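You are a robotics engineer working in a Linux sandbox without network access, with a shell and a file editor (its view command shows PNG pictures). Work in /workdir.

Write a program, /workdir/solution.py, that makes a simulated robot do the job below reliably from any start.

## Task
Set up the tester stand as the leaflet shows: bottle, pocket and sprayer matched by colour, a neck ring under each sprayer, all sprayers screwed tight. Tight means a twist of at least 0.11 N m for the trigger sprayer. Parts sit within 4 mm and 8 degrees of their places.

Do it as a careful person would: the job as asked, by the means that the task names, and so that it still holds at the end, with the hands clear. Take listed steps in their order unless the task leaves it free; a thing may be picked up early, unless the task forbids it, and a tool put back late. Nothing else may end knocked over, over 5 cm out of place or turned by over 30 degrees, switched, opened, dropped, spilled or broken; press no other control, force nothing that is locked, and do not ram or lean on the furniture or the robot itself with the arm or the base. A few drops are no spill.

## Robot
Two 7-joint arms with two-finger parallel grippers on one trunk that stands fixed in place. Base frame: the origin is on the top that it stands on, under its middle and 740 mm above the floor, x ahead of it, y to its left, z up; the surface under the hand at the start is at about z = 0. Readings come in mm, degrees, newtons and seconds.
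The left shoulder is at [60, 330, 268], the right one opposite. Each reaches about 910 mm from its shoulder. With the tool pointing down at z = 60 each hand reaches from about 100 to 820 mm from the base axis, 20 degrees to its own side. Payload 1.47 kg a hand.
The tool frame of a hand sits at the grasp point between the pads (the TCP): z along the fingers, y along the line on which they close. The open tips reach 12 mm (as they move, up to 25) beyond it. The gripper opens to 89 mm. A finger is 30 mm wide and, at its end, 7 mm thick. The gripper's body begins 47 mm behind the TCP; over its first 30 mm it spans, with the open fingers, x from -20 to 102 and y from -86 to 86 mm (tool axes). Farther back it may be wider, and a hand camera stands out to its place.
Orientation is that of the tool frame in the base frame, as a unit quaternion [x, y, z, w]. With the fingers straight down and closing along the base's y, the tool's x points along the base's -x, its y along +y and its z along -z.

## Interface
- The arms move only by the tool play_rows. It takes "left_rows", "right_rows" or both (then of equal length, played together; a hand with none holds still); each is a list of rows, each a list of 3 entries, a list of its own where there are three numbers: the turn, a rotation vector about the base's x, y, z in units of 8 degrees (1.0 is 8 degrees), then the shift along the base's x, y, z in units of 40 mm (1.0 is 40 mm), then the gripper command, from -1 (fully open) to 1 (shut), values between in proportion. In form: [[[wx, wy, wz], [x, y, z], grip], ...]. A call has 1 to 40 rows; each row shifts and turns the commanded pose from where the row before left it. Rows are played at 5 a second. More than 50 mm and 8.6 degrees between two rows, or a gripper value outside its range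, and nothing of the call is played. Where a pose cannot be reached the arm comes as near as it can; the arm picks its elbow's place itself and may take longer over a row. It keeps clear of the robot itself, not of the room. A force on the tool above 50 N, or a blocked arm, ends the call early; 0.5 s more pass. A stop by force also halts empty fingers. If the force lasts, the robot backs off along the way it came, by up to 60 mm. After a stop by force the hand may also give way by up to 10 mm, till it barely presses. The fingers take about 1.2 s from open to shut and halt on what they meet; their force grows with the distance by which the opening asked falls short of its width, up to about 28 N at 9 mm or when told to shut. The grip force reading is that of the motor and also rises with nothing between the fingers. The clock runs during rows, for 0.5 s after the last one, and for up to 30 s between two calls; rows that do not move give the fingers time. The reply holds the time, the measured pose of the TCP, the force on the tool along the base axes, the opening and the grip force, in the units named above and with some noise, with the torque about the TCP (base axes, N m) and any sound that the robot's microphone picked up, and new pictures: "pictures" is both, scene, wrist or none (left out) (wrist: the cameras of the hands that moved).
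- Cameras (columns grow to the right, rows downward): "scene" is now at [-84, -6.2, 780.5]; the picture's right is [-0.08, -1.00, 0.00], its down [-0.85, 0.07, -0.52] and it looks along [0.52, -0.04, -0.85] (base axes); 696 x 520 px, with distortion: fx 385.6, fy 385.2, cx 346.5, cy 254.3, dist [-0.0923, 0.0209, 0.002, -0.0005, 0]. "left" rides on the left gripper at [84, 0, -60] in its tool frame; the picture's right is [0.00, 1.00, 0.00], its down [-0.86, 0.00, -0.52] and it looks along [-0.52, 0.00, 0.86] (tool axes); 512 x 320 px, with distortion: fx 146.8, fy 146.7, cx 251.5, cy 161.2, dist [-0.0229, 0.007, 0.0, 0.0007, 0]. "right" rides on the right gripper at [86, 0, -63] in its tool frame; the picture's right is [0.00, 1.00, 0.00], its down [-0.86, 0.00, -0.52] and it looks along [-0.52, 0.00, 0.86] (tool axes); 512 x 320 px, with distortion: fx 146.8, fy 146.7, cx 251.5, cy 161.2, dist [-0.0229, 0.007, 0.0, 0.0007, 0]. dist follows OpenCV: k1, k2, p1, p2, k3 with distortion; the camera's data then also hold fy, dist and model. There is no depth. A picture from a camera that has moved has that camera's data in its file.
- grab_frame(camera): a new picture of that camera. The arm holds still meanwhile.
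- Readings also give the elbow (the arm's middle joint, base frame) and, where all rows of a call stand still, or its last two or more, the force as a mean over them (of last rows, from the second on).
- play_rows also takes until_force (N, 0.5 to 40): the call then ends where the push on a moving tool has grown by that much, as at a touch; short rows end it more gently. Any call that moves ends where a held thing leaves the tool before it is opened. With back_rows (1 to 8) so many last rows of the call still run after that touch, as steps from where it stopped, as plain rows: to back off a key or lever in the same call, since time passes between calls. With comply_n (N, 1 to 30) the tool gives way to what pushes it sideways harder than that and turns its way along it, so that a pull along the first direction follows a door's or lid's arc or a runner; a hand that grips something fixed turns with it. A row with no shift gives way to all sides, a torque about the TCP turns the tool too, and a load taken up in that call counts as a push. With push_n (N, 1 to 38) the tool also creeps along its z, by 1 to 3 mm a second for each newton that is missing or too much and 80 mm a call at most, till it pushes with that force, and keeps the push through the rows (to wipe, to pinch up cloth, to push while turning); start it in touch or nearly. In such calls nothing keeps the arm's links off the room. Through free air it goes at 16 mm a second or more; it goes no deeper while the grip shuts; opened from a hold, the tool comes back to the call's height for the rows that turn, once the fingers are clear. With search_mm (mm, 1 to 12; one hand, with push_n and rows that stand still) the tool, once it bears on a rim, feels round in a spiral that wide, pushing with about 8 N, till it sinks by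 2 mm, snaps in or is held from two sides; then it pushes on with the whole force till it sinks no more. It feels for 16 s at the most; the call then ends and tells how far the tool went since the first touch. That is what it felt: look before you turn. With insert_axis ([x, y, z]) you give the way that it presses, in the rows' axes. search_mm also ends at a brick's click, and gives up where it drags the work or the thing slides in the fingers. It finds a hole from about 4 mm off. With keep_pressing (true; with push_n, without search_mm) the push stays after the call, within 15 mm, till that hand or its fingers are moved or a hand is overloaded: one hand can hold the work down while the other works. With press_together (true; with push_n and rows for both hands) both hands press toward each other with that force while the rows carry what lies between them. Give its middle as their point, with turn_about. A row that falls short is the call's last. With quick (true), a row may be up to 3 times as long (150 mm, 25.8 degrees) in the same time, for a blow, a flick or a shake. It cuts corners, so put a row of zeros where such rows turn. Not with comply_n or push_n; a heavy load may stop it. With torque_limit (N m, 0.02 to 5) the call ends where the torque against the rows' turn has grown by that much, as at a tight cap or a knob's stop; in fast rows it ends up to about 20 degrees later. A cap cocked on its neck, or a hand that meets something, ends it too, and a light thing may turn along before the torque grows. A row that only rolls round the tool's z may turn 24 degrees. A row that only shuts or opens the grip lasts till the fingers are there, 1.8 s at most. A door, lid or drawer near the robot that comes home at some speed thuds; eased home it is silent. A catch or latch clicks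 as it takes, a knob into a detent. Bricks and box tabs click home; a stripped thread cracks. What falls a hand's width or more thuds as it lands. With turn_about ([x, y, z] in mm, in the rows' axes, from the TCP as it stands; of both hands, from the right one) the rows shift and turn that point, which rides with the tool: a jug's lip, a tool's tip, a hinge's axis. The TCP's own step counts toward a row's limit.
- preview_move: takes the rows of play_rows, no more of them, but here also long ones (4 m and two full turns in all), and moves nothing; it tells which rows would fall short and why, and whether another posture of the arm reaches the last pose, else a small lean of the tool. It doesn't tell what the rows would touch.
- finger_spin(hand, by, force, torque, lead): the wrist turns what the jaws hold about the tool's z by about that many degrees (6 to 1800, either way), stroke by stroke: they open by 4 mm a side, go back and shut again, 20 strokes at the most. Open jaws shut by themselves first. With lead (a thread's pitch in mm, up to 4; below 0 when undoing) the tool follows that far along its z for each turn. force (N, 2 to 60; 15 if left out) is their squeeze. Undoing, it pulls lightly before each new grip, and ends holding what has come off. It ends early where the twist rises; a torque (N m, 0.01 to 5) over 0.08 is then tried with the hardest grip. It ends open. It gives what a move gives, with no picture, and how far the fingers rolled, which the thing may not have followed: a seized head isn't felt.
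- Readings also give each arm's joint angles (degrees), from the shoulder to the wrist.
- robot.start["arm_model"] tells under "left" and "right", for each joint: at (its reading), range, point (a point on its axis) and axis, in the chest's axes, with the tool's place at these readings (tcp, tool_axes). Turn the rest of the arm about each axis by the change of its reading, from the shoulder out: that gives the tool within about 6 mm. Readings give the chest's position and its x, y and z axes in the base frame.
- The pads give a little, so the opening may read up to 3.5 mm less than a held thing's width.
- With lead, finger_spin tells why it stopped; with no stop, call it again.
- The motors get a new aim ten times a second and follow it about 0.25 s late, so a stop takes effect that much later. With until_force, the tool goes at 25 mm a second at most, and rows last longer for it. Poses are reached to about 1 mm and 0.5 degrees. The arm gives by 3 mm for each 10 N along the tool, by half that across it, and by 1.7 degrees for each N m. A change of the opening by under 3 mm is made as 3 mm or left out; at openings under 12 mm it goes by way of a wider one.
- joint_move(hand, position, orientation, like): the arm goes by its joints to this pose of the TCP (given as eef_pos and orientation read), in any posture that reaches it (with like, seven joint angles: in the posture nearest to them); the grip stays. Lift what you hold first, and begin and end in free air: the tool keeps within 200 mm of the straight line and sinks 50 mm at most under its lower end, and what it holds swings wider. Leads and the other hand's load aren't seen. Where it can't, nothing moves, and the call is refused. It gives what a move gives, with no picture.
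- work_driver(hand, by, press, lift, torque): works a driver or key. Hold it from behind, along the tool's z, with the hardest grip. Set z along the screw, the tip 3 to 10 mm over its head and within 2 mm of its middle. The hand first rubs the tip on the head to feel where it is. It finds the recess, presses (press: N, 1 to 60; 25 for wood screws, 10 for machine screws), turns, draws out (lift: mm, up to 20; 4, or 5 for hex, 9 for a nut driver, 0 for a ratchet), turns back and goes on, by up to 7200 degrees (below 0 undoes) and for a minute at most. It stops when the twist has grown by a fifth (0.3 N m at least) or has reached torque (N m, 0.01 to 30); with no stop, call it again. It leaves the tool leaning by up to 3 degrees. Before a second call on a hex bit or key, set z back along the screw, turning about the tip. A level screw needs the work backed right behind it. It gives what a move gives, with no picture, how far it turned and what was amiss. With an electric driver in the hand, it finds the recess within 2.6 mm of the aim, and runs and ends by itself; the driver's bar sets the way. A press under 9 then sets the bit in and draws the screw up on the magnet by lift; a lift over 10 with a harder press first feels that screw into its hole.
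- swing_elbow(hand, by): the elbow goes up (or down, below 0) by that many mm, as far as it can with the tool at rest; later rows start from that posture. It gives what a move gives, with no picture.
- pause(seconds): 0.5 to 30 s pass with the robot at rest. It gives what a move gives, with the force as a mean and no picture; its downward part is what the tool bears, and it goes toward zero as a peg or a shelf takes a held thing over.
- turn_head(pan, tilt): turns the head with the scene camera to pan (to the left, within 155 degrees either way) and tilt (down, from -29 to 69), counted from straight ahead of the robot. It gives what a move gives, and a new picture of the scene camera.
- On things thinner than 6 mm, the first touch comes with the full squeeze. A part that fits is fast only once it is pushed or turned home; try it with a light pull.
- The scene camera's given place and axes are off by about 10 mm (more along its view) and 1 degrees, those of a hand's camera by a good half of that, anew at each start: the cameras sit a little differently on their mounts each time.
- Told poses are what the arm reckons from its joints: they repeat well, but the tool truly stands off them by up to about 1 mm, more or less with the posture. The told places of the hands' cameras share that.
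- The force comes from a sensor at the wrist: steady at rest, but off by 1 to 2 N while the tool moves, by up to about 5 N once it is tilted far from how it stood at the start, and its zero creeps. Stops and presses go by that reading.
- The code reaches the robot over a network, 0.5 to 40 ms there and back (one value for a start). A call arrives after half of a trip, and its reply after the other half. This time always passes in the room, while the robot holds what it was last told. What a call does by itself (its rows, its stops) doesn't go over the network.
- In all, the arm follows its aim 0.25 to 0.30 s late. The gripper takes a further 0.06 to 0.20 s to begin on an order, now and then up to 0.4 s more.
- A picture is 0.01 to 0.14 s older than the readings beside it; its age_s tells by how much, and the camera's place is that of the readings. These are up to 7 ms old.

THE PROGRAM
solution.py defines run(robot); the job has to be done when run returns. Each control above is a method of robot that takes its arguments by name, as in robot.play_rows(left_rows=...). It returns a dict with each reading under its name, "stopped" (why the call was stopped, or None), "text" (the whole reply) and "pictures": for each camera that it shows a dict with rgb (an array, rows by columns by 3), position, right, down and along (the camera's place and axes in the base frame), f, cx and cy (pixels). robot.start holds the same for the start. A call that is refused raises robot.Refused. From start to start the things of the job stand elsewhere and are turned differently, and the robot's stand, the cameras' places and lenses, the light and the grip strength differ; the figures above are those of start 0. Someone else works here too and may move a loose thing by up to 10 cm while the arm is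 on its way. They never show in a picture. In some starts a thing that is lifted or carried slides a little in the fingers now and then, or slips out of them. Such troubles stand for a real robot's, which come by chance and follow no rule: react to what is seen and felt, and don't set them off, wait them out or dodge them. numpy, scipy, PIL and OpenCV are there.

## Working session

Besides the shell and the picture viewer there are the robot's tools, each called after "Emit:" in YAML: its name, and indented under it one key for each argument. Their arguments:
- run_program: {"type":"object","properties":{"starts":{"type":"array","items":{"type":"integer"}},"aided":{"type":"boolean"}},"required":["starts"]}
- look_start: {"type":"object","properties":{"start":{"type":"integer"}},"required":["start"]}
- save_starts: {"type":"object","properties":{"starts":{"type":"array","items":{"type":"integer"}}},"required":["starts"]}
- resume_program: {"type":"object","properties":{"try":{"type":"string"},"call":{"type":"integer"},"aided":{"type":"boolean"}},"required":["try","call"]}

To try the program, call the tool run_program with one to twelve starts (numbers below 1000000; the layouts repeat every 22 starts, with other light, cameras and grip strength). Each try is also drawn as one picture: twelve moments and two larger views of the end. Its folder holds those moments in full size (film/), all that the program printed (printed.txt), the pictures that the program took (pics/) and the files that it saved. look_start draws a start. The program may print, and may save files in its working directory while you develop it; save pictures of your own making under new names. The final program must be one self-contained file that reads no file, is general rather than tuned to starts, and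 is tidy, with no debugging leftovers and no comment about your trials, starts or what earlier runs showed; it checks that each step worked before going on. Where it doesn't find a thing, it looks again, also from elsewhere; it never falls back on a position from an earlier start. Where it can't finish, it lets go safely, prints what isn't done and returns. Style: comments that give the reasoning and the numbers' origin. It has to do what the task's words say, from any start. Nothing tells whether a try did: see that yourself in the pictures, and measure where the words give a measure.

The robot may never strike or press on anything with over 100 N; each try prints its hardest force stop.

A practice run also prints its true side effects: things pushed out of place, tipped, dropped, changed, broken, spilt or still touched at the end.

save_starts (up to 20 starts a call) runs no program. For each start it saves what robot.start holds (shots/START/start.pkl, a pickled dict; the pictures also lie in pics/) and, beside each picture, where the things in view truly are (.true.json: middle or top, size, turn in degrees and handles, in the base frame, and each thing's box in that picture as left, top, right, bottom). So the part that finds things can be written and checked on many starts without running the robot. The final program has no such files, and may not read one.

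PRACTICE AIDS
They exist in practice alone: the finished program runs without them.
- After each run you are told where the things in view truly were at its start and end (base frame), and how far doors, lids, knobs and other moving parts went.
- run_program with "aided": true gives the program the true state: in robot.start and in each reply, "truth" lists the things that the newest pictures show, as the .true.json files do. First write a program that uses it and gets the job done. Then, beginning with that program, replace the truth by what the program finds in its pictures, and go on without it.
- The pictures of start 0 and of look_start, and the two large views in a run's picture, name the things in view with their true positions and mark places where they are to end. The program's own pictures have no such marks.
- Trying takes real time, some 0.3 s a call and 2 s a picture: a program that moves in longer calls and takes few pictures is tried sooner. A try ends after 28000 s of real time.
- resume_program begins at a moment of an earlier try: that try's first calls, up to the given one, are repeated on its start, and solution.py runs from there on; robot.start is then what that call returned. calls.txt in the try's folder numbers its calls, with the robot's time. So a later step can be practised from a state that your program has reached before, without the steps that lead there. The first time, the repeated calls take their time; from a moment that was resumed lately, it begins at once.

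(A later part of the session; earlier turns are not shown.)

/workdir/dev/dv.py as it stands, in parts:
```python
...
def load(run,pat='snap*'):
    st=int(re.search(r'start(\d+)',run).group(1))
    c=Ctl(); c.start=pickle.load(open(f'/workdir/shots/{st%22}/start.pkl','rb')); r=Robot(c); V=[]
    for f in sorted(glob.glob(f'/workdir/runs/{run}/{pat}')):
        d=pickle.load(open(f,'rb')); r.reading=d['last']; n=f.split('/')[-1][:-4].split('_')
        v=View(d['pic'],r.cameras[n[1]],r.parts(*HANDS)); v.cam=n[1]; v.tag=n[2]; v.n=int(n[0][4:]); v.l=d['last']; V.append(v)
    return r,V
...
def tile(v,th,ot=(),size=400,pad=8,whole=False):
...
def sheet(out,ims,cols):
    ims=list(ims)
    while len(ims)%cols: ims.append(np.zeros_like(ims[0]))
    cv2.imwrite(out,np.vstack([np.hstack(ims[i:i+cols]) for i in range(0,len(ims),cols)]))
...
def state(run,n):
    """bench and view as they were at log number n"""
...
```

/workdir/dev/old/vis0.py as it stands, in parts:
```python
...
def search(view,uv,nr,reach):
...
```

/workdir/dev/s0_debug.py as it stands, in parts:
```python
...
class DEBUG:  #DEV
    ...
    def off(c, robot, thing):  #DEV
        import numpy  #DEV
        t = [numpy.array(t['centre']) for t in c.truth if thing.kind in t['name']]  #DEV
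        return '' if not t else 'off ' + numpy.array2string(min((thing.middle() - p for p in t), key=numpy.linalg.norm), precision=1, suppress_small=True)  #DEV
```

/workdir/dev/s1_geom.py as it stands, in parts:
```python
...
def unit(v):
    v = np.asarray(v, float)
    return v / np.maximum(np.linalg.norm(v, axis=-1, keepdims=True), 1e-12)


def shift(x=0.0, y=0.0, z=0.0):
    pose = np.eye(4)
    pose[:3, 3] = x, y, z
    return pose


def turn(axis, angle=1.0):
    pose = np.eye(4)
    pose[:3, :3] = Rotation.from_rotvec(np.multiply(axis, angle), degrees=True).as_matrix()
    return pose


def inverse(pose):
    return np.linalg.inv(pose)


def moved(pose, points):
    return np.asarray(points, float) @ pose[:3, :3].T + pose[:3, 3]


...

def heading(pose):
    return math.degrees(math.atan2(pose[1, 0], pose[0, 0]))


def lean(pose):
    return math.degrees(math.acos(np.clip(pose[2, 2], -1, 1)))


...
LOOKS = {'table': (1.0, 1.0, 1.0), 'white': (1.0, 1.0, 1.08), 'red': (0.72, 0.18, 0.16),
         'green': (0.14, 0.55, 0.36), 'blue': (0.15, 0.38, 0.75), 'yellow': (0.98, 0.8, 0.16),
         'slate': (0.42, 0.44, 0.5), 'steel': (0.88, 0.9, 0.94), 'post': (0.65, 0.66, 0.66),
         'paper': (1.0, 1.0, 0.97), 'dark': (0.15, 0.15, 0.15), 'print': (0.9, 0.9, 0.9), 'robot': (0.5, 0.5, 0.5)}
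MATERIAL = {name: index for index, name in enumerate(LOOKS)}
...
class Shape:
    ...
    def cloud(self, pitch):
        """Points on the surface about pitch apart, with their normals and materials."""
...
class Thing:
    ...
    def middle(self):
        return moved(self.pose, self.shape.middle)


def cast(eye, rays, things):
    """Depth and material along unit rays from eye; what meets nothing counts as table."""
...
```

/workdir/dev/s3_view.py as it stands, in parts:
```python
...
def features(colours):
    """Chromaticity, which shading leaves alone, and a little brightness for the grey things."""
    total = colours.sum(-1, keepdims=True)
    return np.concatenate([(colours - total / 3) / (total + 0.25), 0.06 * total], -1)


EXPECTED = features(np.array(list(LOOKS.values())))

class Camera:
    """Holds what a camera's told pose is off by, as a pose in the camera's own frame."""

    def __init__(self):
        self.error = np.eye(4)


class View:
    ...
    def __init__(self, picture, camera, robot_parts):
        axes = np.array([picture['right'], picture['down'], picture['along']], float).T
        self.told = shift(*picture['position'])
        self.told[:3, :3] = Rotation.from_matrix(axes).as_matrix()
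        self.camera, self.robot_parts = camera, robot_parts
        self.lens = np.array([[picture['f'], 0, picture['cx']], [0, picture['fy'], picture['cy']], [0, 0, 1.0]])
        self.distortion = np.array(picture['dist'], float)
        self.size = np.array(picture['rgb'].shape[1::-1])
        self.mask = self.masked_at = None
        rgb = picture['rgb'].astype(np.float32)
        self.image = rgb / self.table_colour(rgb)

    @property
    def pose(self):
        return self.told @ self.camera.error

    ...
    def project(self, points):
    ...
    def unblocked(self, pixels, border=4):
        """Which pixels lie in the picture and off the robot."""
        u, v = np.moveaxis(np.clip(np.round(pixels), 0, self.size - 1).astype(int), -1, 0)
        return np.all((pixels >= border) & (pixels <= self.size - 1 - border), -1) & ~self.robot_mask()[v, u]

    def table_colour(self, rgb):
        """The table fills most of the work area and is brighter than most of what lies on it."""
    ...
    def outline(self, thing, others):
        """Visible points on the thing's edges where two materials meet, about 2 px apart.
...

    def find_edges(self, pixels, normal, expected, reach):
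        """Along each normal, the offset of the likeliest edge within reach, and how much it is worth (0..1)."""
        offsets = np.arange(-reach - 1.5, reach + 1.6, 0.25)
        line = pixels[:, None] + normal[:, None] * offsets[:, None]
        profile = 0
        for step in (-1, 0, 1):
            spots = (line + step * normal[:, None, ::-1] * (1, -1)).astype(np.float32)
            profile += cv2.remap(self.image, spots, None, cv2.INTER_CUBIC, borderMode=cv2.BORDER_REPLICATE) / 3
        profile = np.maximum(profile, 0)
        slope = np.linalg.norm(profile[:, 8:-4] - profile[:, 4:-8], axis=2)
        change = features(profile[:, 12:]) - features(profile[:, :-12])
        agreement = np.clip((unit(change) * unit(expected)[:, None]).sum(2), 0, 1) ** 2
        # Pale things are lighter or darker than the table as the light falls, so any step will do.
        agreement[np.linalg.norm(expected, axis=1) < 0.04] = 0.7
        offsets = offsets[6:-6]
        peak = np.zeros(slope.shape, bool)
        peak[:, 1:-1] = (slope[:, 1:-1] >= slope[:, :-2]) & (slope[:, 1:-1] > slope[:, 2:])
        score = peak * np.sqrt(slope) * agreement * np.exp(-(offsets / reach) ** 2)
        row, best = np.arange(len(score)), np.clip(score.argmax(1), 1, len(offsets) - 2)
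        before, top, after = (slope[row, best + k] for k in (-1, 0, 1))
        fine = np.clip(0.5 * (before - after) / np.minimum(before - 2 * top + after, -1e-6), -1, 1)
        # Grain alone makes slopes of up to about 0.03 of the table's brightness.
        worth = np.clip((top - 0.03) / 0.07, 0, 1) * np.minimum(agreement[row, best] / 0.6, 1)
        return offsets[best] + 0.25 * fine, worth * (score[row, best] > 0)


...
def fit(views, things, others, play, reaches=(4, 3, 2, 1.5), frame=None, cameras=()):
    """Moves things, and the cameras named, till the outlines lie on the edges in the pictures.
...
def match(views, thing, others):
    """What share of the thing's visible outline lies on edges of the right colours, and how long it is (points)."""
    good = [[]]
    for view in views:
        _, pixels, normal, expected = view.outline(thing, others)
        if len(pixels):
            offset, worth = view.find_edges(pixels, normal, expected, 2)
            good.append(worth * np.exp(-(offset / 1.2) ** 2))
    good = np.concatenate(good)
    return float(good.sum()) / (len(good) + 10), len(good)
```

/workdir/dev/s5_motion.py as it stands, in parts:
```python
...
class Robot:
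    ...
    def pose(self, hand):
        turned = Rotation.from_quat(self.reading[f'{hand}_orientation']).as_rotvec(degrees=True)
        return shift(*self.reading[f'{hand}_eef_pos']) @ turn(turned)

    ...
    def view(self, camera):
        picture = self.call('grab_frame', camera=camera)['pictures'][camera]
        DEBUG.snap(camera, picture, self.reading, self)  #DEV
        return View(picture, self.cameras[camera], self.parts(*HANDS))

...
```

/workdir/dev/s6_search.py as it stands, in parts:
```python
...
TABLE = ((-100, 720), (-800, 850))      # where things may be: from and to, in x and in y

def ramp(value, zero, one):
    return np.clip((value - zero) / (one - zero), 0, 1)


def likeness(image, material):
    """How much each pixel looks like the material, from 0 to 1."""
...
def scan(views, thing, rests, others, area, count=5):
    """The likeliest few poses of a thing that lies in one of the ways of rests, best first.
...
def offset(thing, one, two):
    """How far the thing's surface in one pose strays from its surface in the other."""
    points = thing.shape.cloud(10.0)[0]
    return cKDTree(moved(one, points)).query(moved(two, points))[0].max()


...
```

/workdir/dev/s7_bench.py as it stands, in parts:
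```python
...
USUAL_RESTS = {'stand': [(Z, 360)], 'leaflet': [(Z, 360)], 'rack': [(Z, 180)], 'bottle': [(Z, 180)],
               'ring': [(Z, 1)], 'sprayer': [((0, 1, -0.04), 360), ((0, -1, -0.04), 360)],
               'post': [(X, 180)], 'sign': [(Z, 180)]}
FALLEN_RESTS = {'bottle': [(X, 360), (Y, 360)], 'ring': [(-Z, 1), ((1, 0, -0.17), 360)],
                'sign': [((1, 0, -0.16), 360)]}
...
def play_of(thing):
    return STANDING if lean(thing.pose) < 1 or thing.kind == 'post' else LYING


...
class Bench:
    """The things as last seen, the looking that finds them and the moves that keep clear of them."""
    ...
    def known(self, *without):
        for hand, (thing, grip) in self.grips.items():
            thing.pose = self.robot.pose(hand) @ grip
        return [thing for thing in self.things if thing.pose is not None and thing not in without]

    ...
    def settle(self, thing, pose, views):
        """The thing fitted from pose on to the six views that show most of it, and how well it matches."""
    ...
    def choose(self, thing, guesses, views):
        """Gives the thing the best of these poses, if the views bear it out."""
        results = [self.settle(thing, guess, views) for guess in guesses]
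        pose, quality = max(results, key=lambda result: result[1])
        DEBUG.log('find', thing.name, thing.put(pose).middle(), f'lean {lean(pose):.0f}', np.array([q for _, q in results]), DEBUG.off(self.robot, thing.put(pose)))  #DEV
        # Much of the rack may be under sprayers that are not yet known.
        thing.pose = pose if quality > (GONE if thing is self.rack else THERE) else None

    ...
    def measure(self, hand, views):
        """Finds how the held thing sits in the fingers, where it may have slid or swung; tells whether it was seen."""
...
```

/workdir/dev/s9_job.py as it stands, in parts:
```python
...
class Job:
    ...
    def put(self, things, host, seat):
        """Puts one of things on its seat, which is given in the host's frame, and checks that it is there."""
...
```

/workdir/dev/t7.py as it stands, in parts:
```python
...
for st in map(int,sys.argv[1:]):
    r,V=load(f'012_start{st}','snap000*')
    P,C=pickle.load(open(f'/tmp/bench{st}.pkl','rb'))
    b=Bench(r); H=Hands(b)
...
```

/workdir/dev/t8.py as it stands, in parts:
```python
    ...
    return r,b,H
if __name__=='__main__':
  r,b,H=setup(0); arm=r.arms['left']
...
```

View /tmp/a.png

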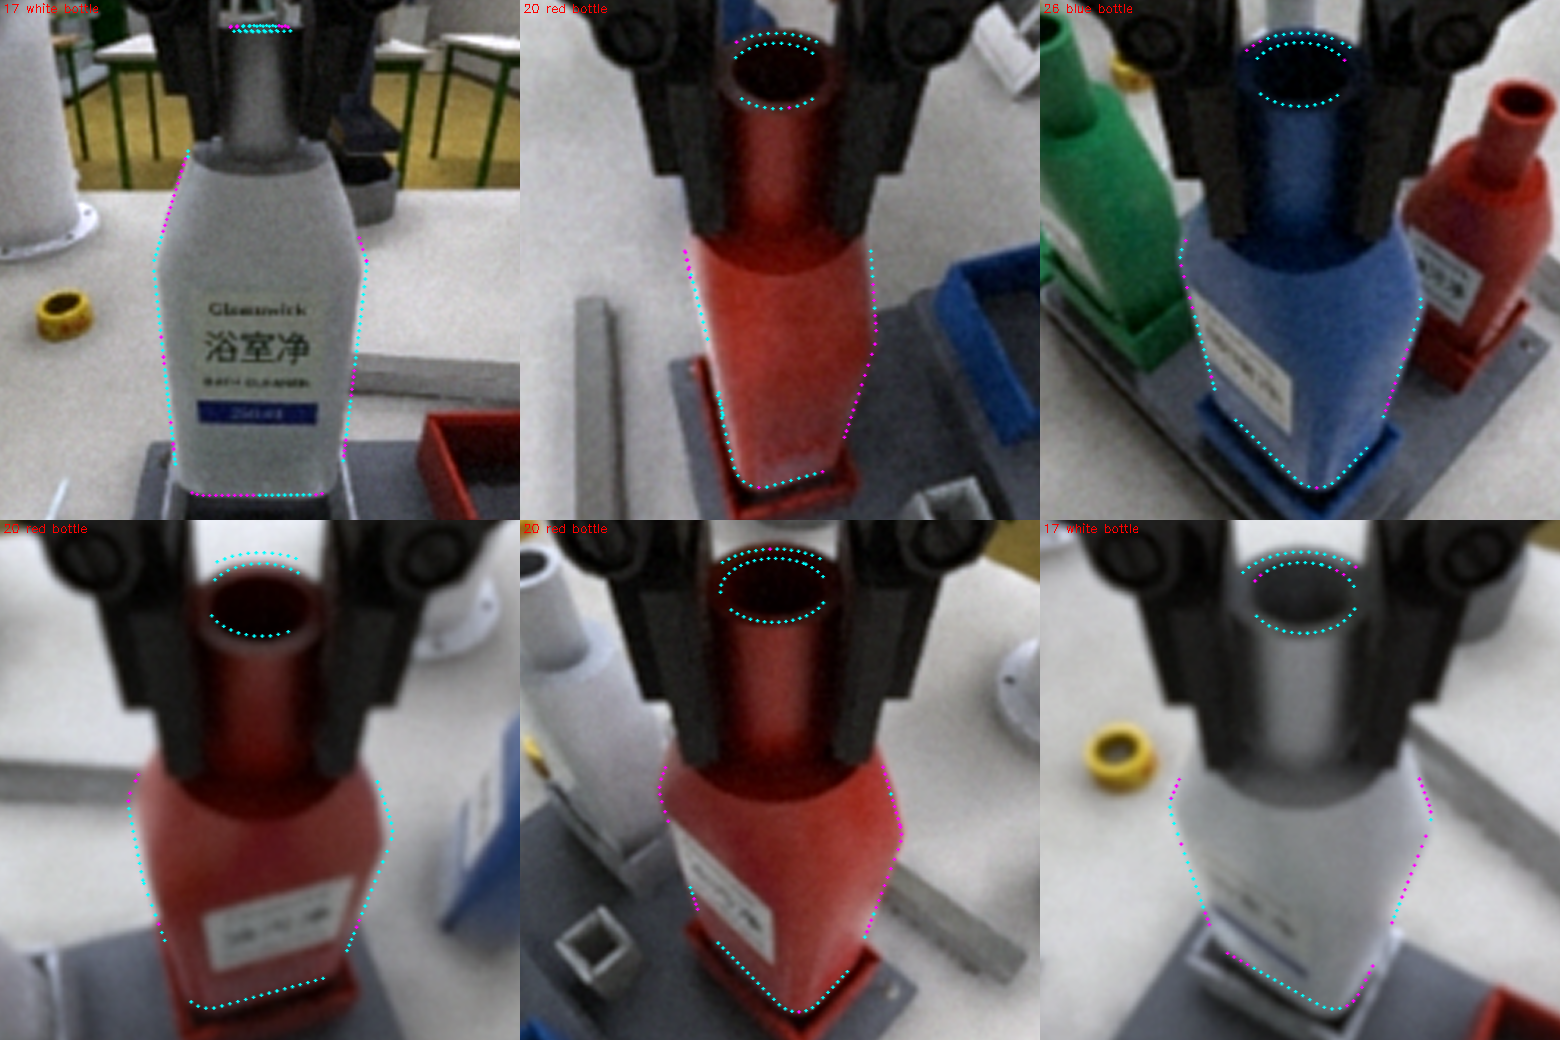

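```bash
cd /workdir/dev; export OMP_NUM_THREADS=1; cat > /tmp/o.py <<'E'
from dv import *
np.set_printoptions(precision=3)
for run in ['012_start0','012_start2','012_start4','012_start6','012_start9','012_start11','012_start12','012_start15']:
  for pat in ('snap000*','snap002*','snap008*'):
    r,V=load(run,pat); v=V[0]
    im=cv2.blur(v.image,(1,3)); br=cv2.blur(im.mean(2),(5,5))
    d1=np.linalg.norm(im[:,1:]-im[:,:-1],axis=2)[:,1:-1]; d3=np.linalg.norm(im[:,3:]-im[:,:-3],axis=2); b=br[:,1:-2]
    out=[]
    for lo,hi in((0,.15),(.15,.45),(.85,1.15)):
        m=(b>lo)&(b<hi); out+= [np.percentile(d1[m],35),np.percentile(d3[m],35)] if m.sum()>100 else [0,0]
    strong=d3>0.5
    print(run,v.cam,np.array(out),'sharp %.2f'%np.percentile((d1/np.maximum(d3,1e-6))[strong],75), np.median(d3).round(3))
E
python - < /tmp/o.py
```

```text
012_start0 scene [0.011 0.022 0.012 0.023 0.01  0.016] sharp 0.55 0.021
012_start0 left [0.015 0.024 0.017 0.028 0.014 0.021] sharp 0.47 0.034
012_start0 right [0.011 0.02  0.012 0.019 0.01  0.015] sharp 0.57 0.022
012_start2 scene [0.    0.    0.016 0.031 0.012 0.018] sharp 0.59 0.026
012_start2 left [0.015 0.027 0.015 0.024 0.013 0.02 ] sharp 0.49 0.033
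012_start2 right [0.014 0.029 0.012 0.021 0.009 0.014] sharp 0.53 0.022
012_start4 scene [0.008 0.017 0.008 0.015 0.008 0.015] sharp 0.51 0.017
012_start4 left [0.017 0.031 0.017 0.027 0.018 0.027] sharp 0.54 0.037
012_start4 right [0.013 0.024 0.013 0.021 0.011 0.017] sharp 0.54 0.025
012_start6 scene [0.015 0.018 0.018 0.029 0.015 0.023] sharp 0.56 0.031
012_start6 left [0.011 0.024 0.008 0.016 0.008 0.016] sharp 0.41 0.022
012_start6 right [0.015 0.034 0.013 0.022 0.011 0.017] sharp 0.51 0.025
012_start9 scene [0.01  0.02  0.014 0.033 0.008 0.012] sharp 0.54 0.021
012_start9 left [0.011 0.022 0.011 0.02  0.01  0.018] sharp 0.44 0.028
012_start9 right [0.018 0.03  0.019 0.031 0.016 0.023] sharp 0.41 0.034
012_start11 scene [0.    0.    0.006 0.011 0.005 0.01 ] sharp 0.56 0.014
012_start11 left [0.012 0.027 0.01  0.018 0.01  0.017] sharp 0.45 0.026
012_start11 right [0.01  0.027 0.007 0.012 0.006 0.01 ] sharp 0.48 0.016
012_start12 scene [0.014 0.028 0.019 0.032 0.015 0.024] sharp 0.50 0.032
012_start12 left [0.016 0.029 0.016 0.025 0.015 0.023] sharp 0.50 0.035
012_start12 right [0.012 0.026 0.009 0.016 0.008 0.013] sharp 0.55 0.019
012_start15 scene [0.008 0.013 0.009 0.015 0.008 0.014] sharp 0.51 0.019
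012_start15 left [0.02  0.035 0.023 0.04  0.019 0.029] sharp 0.48 0.044
012_start15 right [0.017 0.034 0.015 0.025 0.013 0.019] sharp 0.55 0.027
```

```bash
cd /workdir/dev; export OMP_NUM_THREADS=1; cat > b1.py <<'E'
# benchmark of the edge score: true poses against wrong ones
from dv import *
import sys,os,s3_view
from multiprocessing import Pool
def scene(st):
    r,V=load(f'012_start{st}'); P,C=pickle.load(open(f'/tmp/bench{st}.pkl','rb')); b=Bench(r)
    for x,p in zip(b.things,P): x.pose=p
    for c,e in (C.items() if isinstance(C,dict) else zip(r.cameras,C)): r.cameras[c].error=e
    if b.leaflet.pose is None: b.choose(b.leaflet,scan(V,b.leaflet,USUAL_RESTS['leaflet'],b.known(),TABLE,24),V)
    return r,b,V
def one(st):
    DEBUG.log=lambda *a:0
    r,b,V=scene(st); out=[]; rng=np.random.default_rng(st); f=f'/tmp/false{st}.pkl'
    if not os.path.exists(f):
        pickle.dump([scan(V,t,USUAL_RESTS[t.kind]+FALLEN_RESTS.get(t.kind,[]),b.known(),TABLE,3) for t in b.things[3:]],open(f,'wb'))
    F=pickle.load(open(f,'rb'))
    for t,fs in zip(b.things[3:],F):
        k=(t.colour=='white')*'w'+t.kind
        out.append((k,'all',1,b.settle(t,t.pose,V)[1]))
        twin=t.put(None); out.append((k,'all',0,max(b.settle(twin,g,V)[1] for g in fs)))
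        if t.kind=='sprayer' and lean(t.pose)<30:
            for o in b.sprayers.values():
                if o is not t: out.append((k,'colour',0,match(V,o.put(t.pose),b.known(t))[0]))
        near=sorted([v for v in V if v.cam!='scene' and match([v],t,b.known(t))[1]>40],key=lambda v:np.linalg.norm(v.eye-t.middle()))[:2]
        for v in near:
            for real in (1,0):
                g=t.put(t.pose if real else shift(*moved(turn(Z,rng.uniform(0,360)),X*rng.uniform(30,90)))@t.pose); o=b.known(t)
                fit([v],[g],o,np.minimum(play_of(t),(5,5,.7,1.5,1.5,5)),(5,4,3,2,1.5))
                if real or offset(t,g.pose,t.pose)>15: out.append((k,'one',real,match([v],g,o)[0]))
    return out
if __name__=='__main__':
    with Pool(2) as p: R=sum(p.map(one,[0,2,4,6,9,11,12,15]),[])
    np.set_printoptions(precision=2)
    for k in sorted({x[0] for x in R}):
        print(k.ljust(9),*[f"{m} {'T' if real else 'F'} {np.percentile([x[3] for x in R if x[:3]==(k,m,real)] or [0],[0,15,50] if real else [85,100])}" for m,real in (('all',1),('all',0),('colour',0),('one',1),('one',0))])
E
time python b1.py
```

```text
bottle    all T [0.53 0.59 0.65] all F [0.16 0.24] colour F [0. 0.] one T [0.49 0.55 0.7 ] one F [0.13 0.57]
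post      all T [0.43 0.62 0.67] all F [0.4  0.42] colour F [0. 0.] one T [0.37 0.48 0.54] one F [0.16 0.27]
ring      all T [0.56 0.63 0.69] all F [0.17 0.17] colour F [0. 0.] one T [0.4  0.6  0.69] one F [0.07 0.46]
sign      all T [0.65 0.75 0.85] all F [0.19 0.32] colour F [0. 0.] one T [0.8  0.8  0.84] one F [0.2  0.31]
sprayer   all T [0.55 0.68 0.77] all F [0.3  0.51] colour F [0.68 0.81] one T [0.64 0.69 0.77] one F [0.22 0.46]
wbottle   all T [0.59 0.63 0.7 ] all F [0.34 0.56] colour F [0. 0.] one T [0.52 0.6  0.69] one F [0.26 0.31]
wsprayer  all T [0.61 0.64 0.74] all F [0.28 0.5 ] colour F [0.54 0.57] one T [0.62 0.68 0.76] one F [0.26 0.65]
real	3m23.525s
user	6m20.063s
sys	0m2.884s
```

```bash
cd /workdir/dev; export OMP_NUM_THREADS=1; cp s3_view.py old/s3_view_a.py; python - <<'E'
s=open('s3_view.py').read()
s=s.replace('''        self.image = rgb / self.table_colour(rgb)
''','''        self.image = rgb / self.table_colour(rgb)
        # Most of a picture is smooth, so the smaller steps between pixels three apart are grain.
        smooth = cv2.blur(self.image, (1, 3))
        self.grain = np.percentile(np.linalg.norm(smooth[:, 3:] - smooth[:, :-3], axis=2), 25)
''')
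s=s.replace('''        # Grain alone makes slopes of up to about 0.03 of the table's brightness.
        worth = np.clip((top - 0.03) / 0.07, 0, 1) * np.minimum(agreement[row, best] / 0.6, 1)
''','''        step = np.linalg.norm(profile[row, best + 12] - profile[row, best], axis=1)
        worth = ramp(step, 0.02 + 1.5 * self.grain, 0.09 + 3 * self.grain) * ramp(agreement[row, best], 0, 0.6)
''')
s=s.replace('''class Camera:''','''def hues(colours):
    """The clear colour that each of colours has, as a material; grey, white and black count as table."""
    vivid = [MATERIAL[name] for name in ('red', 'green', 'blue', 'yellow')]
    along = features(colours)[:, :3] @ unit(EXPECTED[vivid, :3]).T
    return np.where(along.max(1) > 0.09, np.take(vivid, along.argmax(1)), MATERIAL['table'])


class Camera:''')
s=s.replace('''    def find_edges(self''','''    def colours_agree(self, thing, others):
        """For the visible points of the thing's main material: whether the picture has the right hue there."""
        points, normals, materials = thing.shape.cloud(4.0)
        main = np.bincount(materials).argmax()
        points = moved(thing.pose, points)[(materials == main)
                                           & ((unit(moved(inverse(thing.pose), self.eye) - points) * normals).sum(1) > 0.4)]
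        points = points[self.unblocked(self.project(points))][::1 + len(points) // 150]
        depth, material = cast(self.eye, unit(points - self.eye), [thing, *others])
        visible = (material == main) & (depth > np.linalg.norm(points - self.eye, axis=1) - 1.5)
        u, v = np.round(self.project(points[visible])).astype(int).T
        return hues(self.image[v, u]) == hues(np.array(list(LOOKS.values()))[[main]])

    def find_edges(self''')
s=s.replace('''    good = np.concatenate(good)
    return float(good.sum()) / (len(good) + 10), len(good)''','''    good, hue = np.concatenate(good), np.concatenate([[True], *(view.colours_agree(thing, others) for view in views)])
    return float(good.sum() / (len(good) + 10) * ramp(hue.mean(), 0.2, 0.7)), len(good)''')
open('s3_view.py','w').write(s)
s=open('s6_search.py').read()
r='''def ramp(value, zero, one):
    return np.clip((value - zero) / (one - zero), 0, 1)


'''
s=s.replace(r,''); open('s6_search.py','w').write(s)
s=open('s1_geom.py').read()
s=s.replace("def heading(pose):",r+"def heading(pose):"); open('s1_geom.py','w').write(s)
E
time python b1.py
```

```text
bottle    all T [0.54 0.6  0.65] all F [0.03 0.06] colour F [0. 0.] one T [0.43 0.53 0.7 ] one F [0.04 0.6 ]
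post      all T [0.44 0.62 0.68] all F [0.48 0.49] colour F [0. 0.] one T [0.4  0.5  0.54] one F [0.18 0.27]
ring      all T [0.56 0.63 0.7 ] all F [0.18 0.18] colour F [0. 0.] one T [0.38 0.6  0.69] one F [0.   0.72]
sign      all T [0.65 0.75 0.85] all F [0.01 0.12] colour F [0. 0.] one T [0.57 0.8  0.84] one F [0.07 0.21]
sprayer   all T [0.58 0.66 0.74] all F [0.   0.02] colour F [0.06 0.2 ] one T [0.41 0.69 0.76] one F [0.04 0.46]
wbottle   all T [0.64 0.65 0.68] all F [0.28 0.55] colour F [0. 0.] one T [0.43 0.59 0.69] one F [0.29 0.42]
wsprayer  all T [0.61 0.63 0.7 ] all F [0.3  0.51] colour F [0. 0.] one T [0.6  0.62 0.71] one F [0.28 0.66]
real	1m27.553s
user	2m28.905s
sys	0m0.354s
```

```bash
cd /workdir/dev; export OMP_NUM_THREADS=1; cat > b2.py <<'E'
# in-hand measuring on recorded place pictures
from dv import *
import sys
DEBUG.log=lambda *a: print(*(np.round(x,2) if isinstance(x,(float,np.ndarray)) else x for x in a))
for run in sys.argv[2:]:
    for f in sorted(glob.glob(f'/workdir/runs/{run}/snap*_place.pkl')+glob.glob(f'/workdir/runs/{run}/snap*_over.pkl')):
        n=int(f.split('snap')[-1][:3])+1; r,b,v=state(run,n); h=next(iter(b.grips))
        if re.search(sys.argv[1],b.grips[h][0].name): print(run[4:],n,end=''); b.measure(h,[v])
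E
python b2.py bottle 014_start0 014_start4 014_start6 014_start9
```

```text
start0 17  held white bottle [ 0.6 -0.4 -0.4] [ 0.1  0.3 -0.1] 0.41 0.45 15 off [ 0.4  0.1 -0.6] off [ 0.8  0.3 -0.6]
start0 20  held red bottle [-0.6 -0.2 -0.6] [ 0.1 -0.  -0. ] 0.36 0.45 15 off [ 0.6  0.9 -1. ] off [ 0.9  1.4 -0.4]
start0 23  held green bottle [ 0.2  0.1 -0.3] [-0.1  0.2 -0. ] 0.44 0.47 15 off [ 0.8  0.8 -0.1] off [0.9 0.7 0.2]
start0 26  held blue bottle [ 0.9 -0.2 -0.7] [ 0.1  0.5 -0. ] 0.26 0.39 15 off [ 0.4  0.3 -0.4] off [0.6 0.6 0.2]
start4 17  held white bottle [ 0.8  0.2 -0.7] [-0.1  0.5  0. ] 0.43 0.65 1 off [-0.5  0.6 -1. ] off [-0.4  0.5 -0.2]
start4 20  held red bottle [0.2 0.  0.1] [-0.   0.1 -0.1] 0.48 0.5 15 off [ 0.1  0.7 -0.1] off [ 0.1  0.7 -0.2]
start4 23  held green bottle [-0.9  0.4  0.1] [-0.1 -0.3  0.1] 0.35 0.37 15 off [ 0.2  0.8 -0.3] off [-0.   1.4 -0.5]
start4 26  held blue bottle [-3.1 -0.1  0. ] [ 0. -1.  0.] 0.43 0.59 1 off [-0.5 -0.4 -0.3] off [-2.1 -0.4 -0.4]
start6 17  held white bottle [ 0.5 -0.2 -0.6] [0.1 0.4 0. ] 0.41 0.65 1 off [-0.5  0.4 -0.5] off [-0.6  0.5  0.1]
start6 20  held red bottle [-1.4 -0.   5.5] [-0.  -0.3 -0. ] 0.16 0.26 15 off [0.9 0.1 3. ] off [-0.1  0.4 -2.5]
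start9 17  held white bottle [-0.1  0.6 -0.9] [-0.2  0.2  0.2] 0.62 0.76 1 off [ 1.   0.9 -0.5] off [1.2 0.7 0.4]
start9 20  held red bottle [ 0.6 -0.2 -0.8] [ 0.1  0.4 -0. ] 0.3 0.46 15 off [-0.4 -0.3  0.1] off [-0.4 -0.2  0.8]
start9 23  held green bottle [-0.8 -0.1 -0.3] [ 0.1 -0.1  0. ] 0.37 0.45 15 off [-1.  -0.4  0.1] off [-1.7 -0.5  0.4]
start9 26  held blue bottle [-0.8  1.5 -0.3] [-0.3 -0.1  0.5] 0.43 0.68 1 off [-1.5  0.5 -1. ] off [-2.  -0.2 -0.3]
```

```bash
cd /workdir/dev; export OMP_NUM_THREADS=1; cat > /tmp/o.py <<'E'
from dv import *
np.set_printoptions(precision=2)
for run,n in [('014_start0',26),('014_start4',23)]:
    r,b,v=state(run,n); h=v.cam; th=b.grips[h][0]; b.known()
    P,px,nr,ex=v.outline(th,b.known(th)); off,w=v.find_edges(px,nr,ex,2); z=moved(inverse(th.pose),P)
    for i in range(0,len(P),6):
        a,c=(v.image[tuple(np.round(px[i]+s*1.5*nr[i]).astype(int)[::-1])] for s in(-1,1))
        print(z[i].round(),'off %.1f w %.2f'%(off[i],w[i]),a,c,ex[i])
    print(v.grain, v.colours_agree(th,b.known(th)).mean())
E
python - < /tmp/o.py
```

```text
[-21.  13.   3.] off -1.5 w 0.00 [0.41 0.45 0.57] [0.04 0.07 0.15] [ 0.16  0.02 -0.18  0.  ]
[-21.  -7.   3.] off -1.5 w 0.00 [0.41 0.46 0.55] [0.06 0.09 0.13] [ 0.16  0.02 -0.18  0.  ]
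[-20. -26.   3.] off -1.7 w 0.19 [0.31 0.38 0.54] [0.03 0.05 0.11] [ 0.16  0.02 -0.18  0.  ]
[ -3. -32.   3.] off -2.0 w 0.00 [0.31 0.43 0.65] [0.05 0.13 0.23] [ 0.16  0.02 -0.18  0.  ]
[-20.  26.  95.] off 0.5 w 0.90 [0.38 0.47 0.55] [0.13 0.34 0.24] [ 0.02  0.18 -0.2  -0.01]
[-20.  25.  30.] off -0.6 w 0.27 [0.33 0.37 0.41] [0.38 0.43 0.5 ] [-0.16 -0.02  0.18 -0.  ]
[-20.  25.  63.] off -0.3 w 0.37 [0.08 0.19 0.12] [0.74 0.74 0.73] [-0.02 -0.18  0.2   0.01]
[ 14. -31.  22.] off -2.0 w 0.00 [0.45 0.55 0.72] [0.27 0.33 0.48] [ 0.16  0.02 -0.18  0.  ]
[ 14. -31.  57.] off -1.5 w 0.22 [0.47 0.55 0.72] [0.21 0.23 0.28] [ 0.16  0.02 -0.18  0.  ]
[ 14. -31.  92.] off 1.0 w 1.00 [0.43 0.53 0.73] [0.26 0.18 0.22] [ 0.46 -0.1  -0.36 -0.01]
[  9.   8. 160.] off 1.3 w 1.00 [0.01 0.07 0.17] [0.39 0.46 0.56] [ 0.17  0.02 -0.2   0.11]
[ -0.  12. 160.] off 0.8 w 1.00 [0.08 0.12 0.23] [0.71 0.73 0.78] [ 0.17  0.02 -0.2   0.11]
[  8.   5. 160.] off -0.9 w 0.37 [0.   0.02 0.05] [0.11 0.2  0.34] [-0.18 -0.03  0.21  0.05]
[ -1.   9. 160.] off -2.0 w 0.00 [0.   0.02 0.06] [0.09 0.14 0.23] [-0.18 -0.03  0.21  0.05]
[ -7.  -5. 160.] off -1.5 w 1.00 [0.05 0.09 0.12] [0.09 0.17 0.3 ] [-0.18 -0.03  0.21  0.05]
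[  0.  -9. 160.] off -1.0 w 1.00 [0.   0.01 0.01] [0.09 0.1  0.13] [-0.18 -0.03  0.21  0.05]
0.016772063 1.0
[-15. -30.   3.] off -1.6 w 0.00 [0.47 0.62 0.55] [0.23 0.33 0.27] [ 0.14 -0.16  0.02  0.02]
[  1. -32.   3.] off -0.5 w 0.10 [0.54 0.67 0.64] [0.16 0.2  0.16] [ 0.14 -0.16  0.02  0.02]
[ 18. -28.   3.] off -1.6 w 0.00 [0.42 0.61 0.49] [0.17 0.3  0.21] [ 0.14 -0.16  0.02  0.02]
[-20. -25.  39.] off -0.3 w 1.00 [0.42 0.49 0.52] [0.34 0.58 0.44] [-0.14  0.16 -0.02 -0.02]
[-20. -25.  76.] off -0.3 w 1.00 [0.31 0.33 0.36] [0.42 0.67 0.54] [-0.14  0.16 -0.02 -0.02]
[ 20. -25.  53.] off 0.2 w 0.60 [0.43 0.56 0.49] [0.2  0.21 0.2 ] [ 0.14 -0.16  0.02  0.02]
[ 20. -25.  90.] off -1.1 w 1.00 [0.41 0.54 0.45] [0.56 0.56 0.54] [ 0.16 -0.15 -0.01  0.12]
[-21. -17. 103.] off 0.3 w 1.00 [0.7  0.75 0.79] [0.4  0.64 0.5 ] [-0.15  0.16 -0.   -0.1 ]
[-21. -11. 113.] off 0.8 w 1.00 [0.32 0.36 0.39] [0.45 0.69 0.6 ] [-0.14  0.16 -0.02 -0.02]
[ 21. -20.  98.] off -1.4 w 1.00 [0.47 0.58 0.5 ] [0.66 0.66 0.65] [ 0.16 -0.15 -0.01  0.12]
[ 21. -15. 107.] off -1.3 w 1.00 [0.49 0.6  0.52] [0.69 0.69 0.69] [ 0.16 -0.15 -0.01  0.12]
[ 21.  -9. 117.] off -1.2 w 1.00 [0.51 0.6  0.53] [0.86 0.87 0.85] [ 0.16 -0.15 -0.01  0.12]
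[  5.  11. 160.] off -0.0 w 0.69 [0.4  0.47 0.42] [1.12 1.13 1.13] [ 0.16 -0.15 -0.01  0.12]
[ -3.  11. 160.] off 0.2 w 0.73 [0.4  0.49 0.46] [1.1  1.13 1.15] [ 0.16 -0.15 -0.01  0.12]
[  9.   2. 160.] off -1.8 w 0.00 [0.03 0.1  0.05] [0.31 0.36 0.36] [-0.16  0.15  0.01  0.04]
[  2.   9. 160.] off -1.5 w 0.00 [0.01 0.1  0.05] [0.34 0.39 0.36] [-0.16  0.15  0.01  0.04]
[ -5.   7. 160.] off -0.3 w 0.00 [0.   0.01 0.  ] [0.34 0.39 0.36] [-0.16  0.15  0.01  0.04]
[ -9.  -2. 160.] off -1.5 w 0.00 [0.07 0.1  0.06] [0.32 0.36 0.37] [-0.16  0.15  0.01  0.04]
[ -0.  -9. 160.] off 0.0 w 0.09 [0. 0. 0.] [0.38 0.48 0.45] [-0.16  0.15  0.01  0.04]
[  6.  -6. 160.] off 1.8 w 0.04 [0.   0.04 0.01] [0.39 0.45 0.43] [-0.16  0.15  0.01  0.04]
0.01835649 0.9411764705882353
```

```bash
cd /workdir/dev; export OMP_NUM_THREADS=1; python - <<'E'
s=open('s3_view.py').read()
s=s.replace('''        agreement = np.clip((unit(change) * unit(expected)[:, None]).sum(2), 0, 1) ** 2
''','''        # Shade and sheen wash colours out, so an edge of other colours than expected still counts for a part.
        agreement = np.clip((unit(change) * unit(expected)[:, None]).sum(2), 0.65, 1) ** 2
''')
open('s3_view.py','w').write(s)
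E
python b2.py bottle 014_start0 014_start4 014_start6 014_start9; python b1.py
```

```text
start0 17  held white bottle [ 0.6 -0.5 -0.4] [ 0.1  0.3 -0.1] 0.42 0.48 15 off [ 0.4  0.1 -0.6] off [ 0.7  0.3 -0.6]
start0 20  held red bottle [ 0.8  0.1 -0.6] [-0.1  0.5  0. ] 0.5 0.66 1 off [ 0.6  0.9 -1. ] off [ 0.5  0.8 -0.3]
start0 23  held green bottle [ 1.5  0.3 -0.3] [-0.1  0.6  0. ] 0.54 0.66 1 off [ 0.8  0.8 -0.1] off [1.4 1.  0.1]
start0 26  held blue bottle [ 1.6  0.1 -0.7] [-0.   0.7 -0. ] 0.44 0.68 1 off [ 0.4  0.3 -0.4] off [0.9 0.8 0.2]
start4 17  held white bottle [ 0.8  0.2 -0.7] [-0.1  0.5  0. ] 0.44 0.65 1 off [-0.5  0.6 -1. ] off [-0.4  0.5 -0.2]
start4 20  held red bottle [ 0.4 -0.  -0.5] [ 0.   0.3 -0. ] 0.54 0.61 1 off [ 0.1  0.7 -0.1] off [0.1 0.7 0.3]
start4 23  held green bottle [ 1.4 -0.1  0. ] [-0.   0.5 -0. ] 0.54 0.57 1 off [ 0.2  0.8 -0.3] off [ 0.3  0.1 -0.4]
start4 26  held blue bottle [ 0.5 -0.   0.3] [ 0.   0.2 -0. ] 0.54 0.58 1 off [-0.5 -0.4 -0.3] off [-0.3 -0.4 -0.6]
start6 17  held white bottle [ 0.6 -0.2 -0.6] [0.1 0.4 0. ] 0.41 0.65 1 off [-0.5  0.4 -0.5] off [-0.6  0.5  0.1]
start6 20  held red bottle [1.3 0.2 0.4] [-0.1  0.3  0. ] 0.32 0.35 15 off [0.9 0.1 3. ] off [ 1.6 -0.2  2.7]
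start9 17  held white bottle [-0.1  0.6 -0.9] [-0.2  0.2  0.2] 0.67 0.76 1 off [ 1.   0.9 -0.5] off [1.2 0.7 0.4]
start9 20  held red bottle [ 1.   0.  -0.8] [-0.   0.5 -0. ] 0.43 0.67 1 off [-0.4 -0.3  0.1] off [-0.2 -0.1  0.9]
start9 23  held green bottle [ 0.7 -0.  -0.4] [0.  0.5 0. ] 0.5 0.64 1 off [-1.  -0.4  0.1] off [-1.  -0.4  0.4]
start9 26  held blue bottle [-0.8  1.6 -0.3] [-0.3 -0.1  0.5] 0.42 0.71 1 off [-1.5  0.5 -1. ] off [-2.  -0.3 -0.2]
bottle    all T [0.61 0.64 0.68] all F [0.05 0.1 ] colour F [0. 0.] one T [0.47 0.62 0.71] one F [0.07 0.57]
post      all T [0.55 0.7  0.73] all F [0.48 0.5 ] colour F [0. 0.] one T [0.45 0.55 0.67] one F [0.22 0.36]
ring      all T [0.61 0.69 0.76] all F [0.24 0.26] colour F [0. 0.] one T [0.53 0.66 0.74] one F [0.  0.5]
sign      all T [0.66 0.77 0.86] all F [0.02 0.02] colour F [0. 0.] one T [0.57 0.8  0.84] one F [0.12 0.29]
sprayer   all T [0.58 0.67 0.75] all F [0.   0.02] colour F [0.06 0.2 ] one T [0.41 0.7  0.76] one F [0.08 0.46]
wbottle   all T [0.64 0.65 0.68] all F [0.28 0.58] colour F [0. 0.] one T [0.43 0.59 0.69] one F [0.35 0.42]
wsprayer  all T [0.62 0.63 0.7 ] all F [0.3  0.51] colour F [0. 0.] one T [0.6  0.64 0.72] one F [0.33 0.66]
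```

```bash
cd /workdir/dev; ls old; ls ../runs; grep -n -i -E "contact|touch|down|lower" ../runs/00[5-9]_start20/printed.txt | cut -c1-220 | head -12; grep -n -E "until_force|search" ../runs/005_start20/solution.py ../runs/006_start20/solution.py | cut -c1-220 | head
```

```text
P20.pkl
P20b.pkl
P20c.pkl
P20d.pkl
P20e.pkl
P20f.pkl
e1.py
e2.py
e3.py
e4.py
e5.py
e6.py
e7.py
k1.py
kin0.py
lib0.py
m1.py
m2.py
m3.py
m4.py
m5.py
m6.py
m7.py
old_s3_view.py
s3_view_a.py
sf.py
t1.py
t2.py
vis0.py
003_start2
004_start0
005_start20
006_start20
007_start20
008_start20
009_start20
010_start20
011_start0
011_start11
012_start0
012_start11
012_start12
012_start15
012_start2
012_start4
012_start6
012_start9
013_start0
013_start4
014_start0
014_start4
014_start6
014_start9
../runs/005_start20/solution.py:76:    b.go('left',[350,547,150],step=15,until_force=8); b.show('left')
../runs/006_start20/solution.py:63:    b.go('left',[459.2,-6.4,170],until_force=6); b.show('left'); b.snap('left','in'); b.settle(); b.truth('bottle')
../runs/006_start20/solution.py:70:    b.go('right',[234,-126,24],until_force=6); b.show('right')
../runs/006_start20/solution.py:79:    b.go('right',[459.2,-6.4,170],until_force=4); b.show('right'); b.snap('right','ringon'); b.settle(); b.truth('ring')
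../runs/006_start20/solution.py:83:    b.go('right',[430,-280,172],until_force=6); b.show('right')
```

```bash
cd /workdir/dev; export OMP_NUM_THREADS=1; cat > /tmp/o.py <<'E'
from dv import *
ims=[]
for run,n in [('014_start0',41),('014_start0',42)]:
    r,b,v=state(run,n); h=v.cam; th=b.grips[h][0]; b.known(); bo=b.bottles['white']
    ims.append(tile(v,[th,bo],b.known(th,bo),size=700))
    print(r.pose(h)[:3,3],th.pose[:3,3],bo.pose[:3,3],[t['centre'] for t in DEBUG.truth if abs(t['centre'][0]-340)<15 and abs(t['centre'][1]+108)<10])
sheet('/tmp/a.png',ims,2)
E
python - < /tmp/o.py
```

```text
[ 342.2 -108.7  342.2] [ 342.5 -108.7  287.5] [ 342.8 -108.     8. ] [[342.0, -108.0, 88.0], [343.0, -107.0, 143.0], [333.0, -110.0, 261.0]]
[ 341.4 -108.2  230.8] [ 341.8 -107.9  176.2] [ 342.8 -108.     8. ] [[342.0, -108.0, 88.0], [343.0, -107.0, 143.0], [333.0, -109.0, 149.0]]
```

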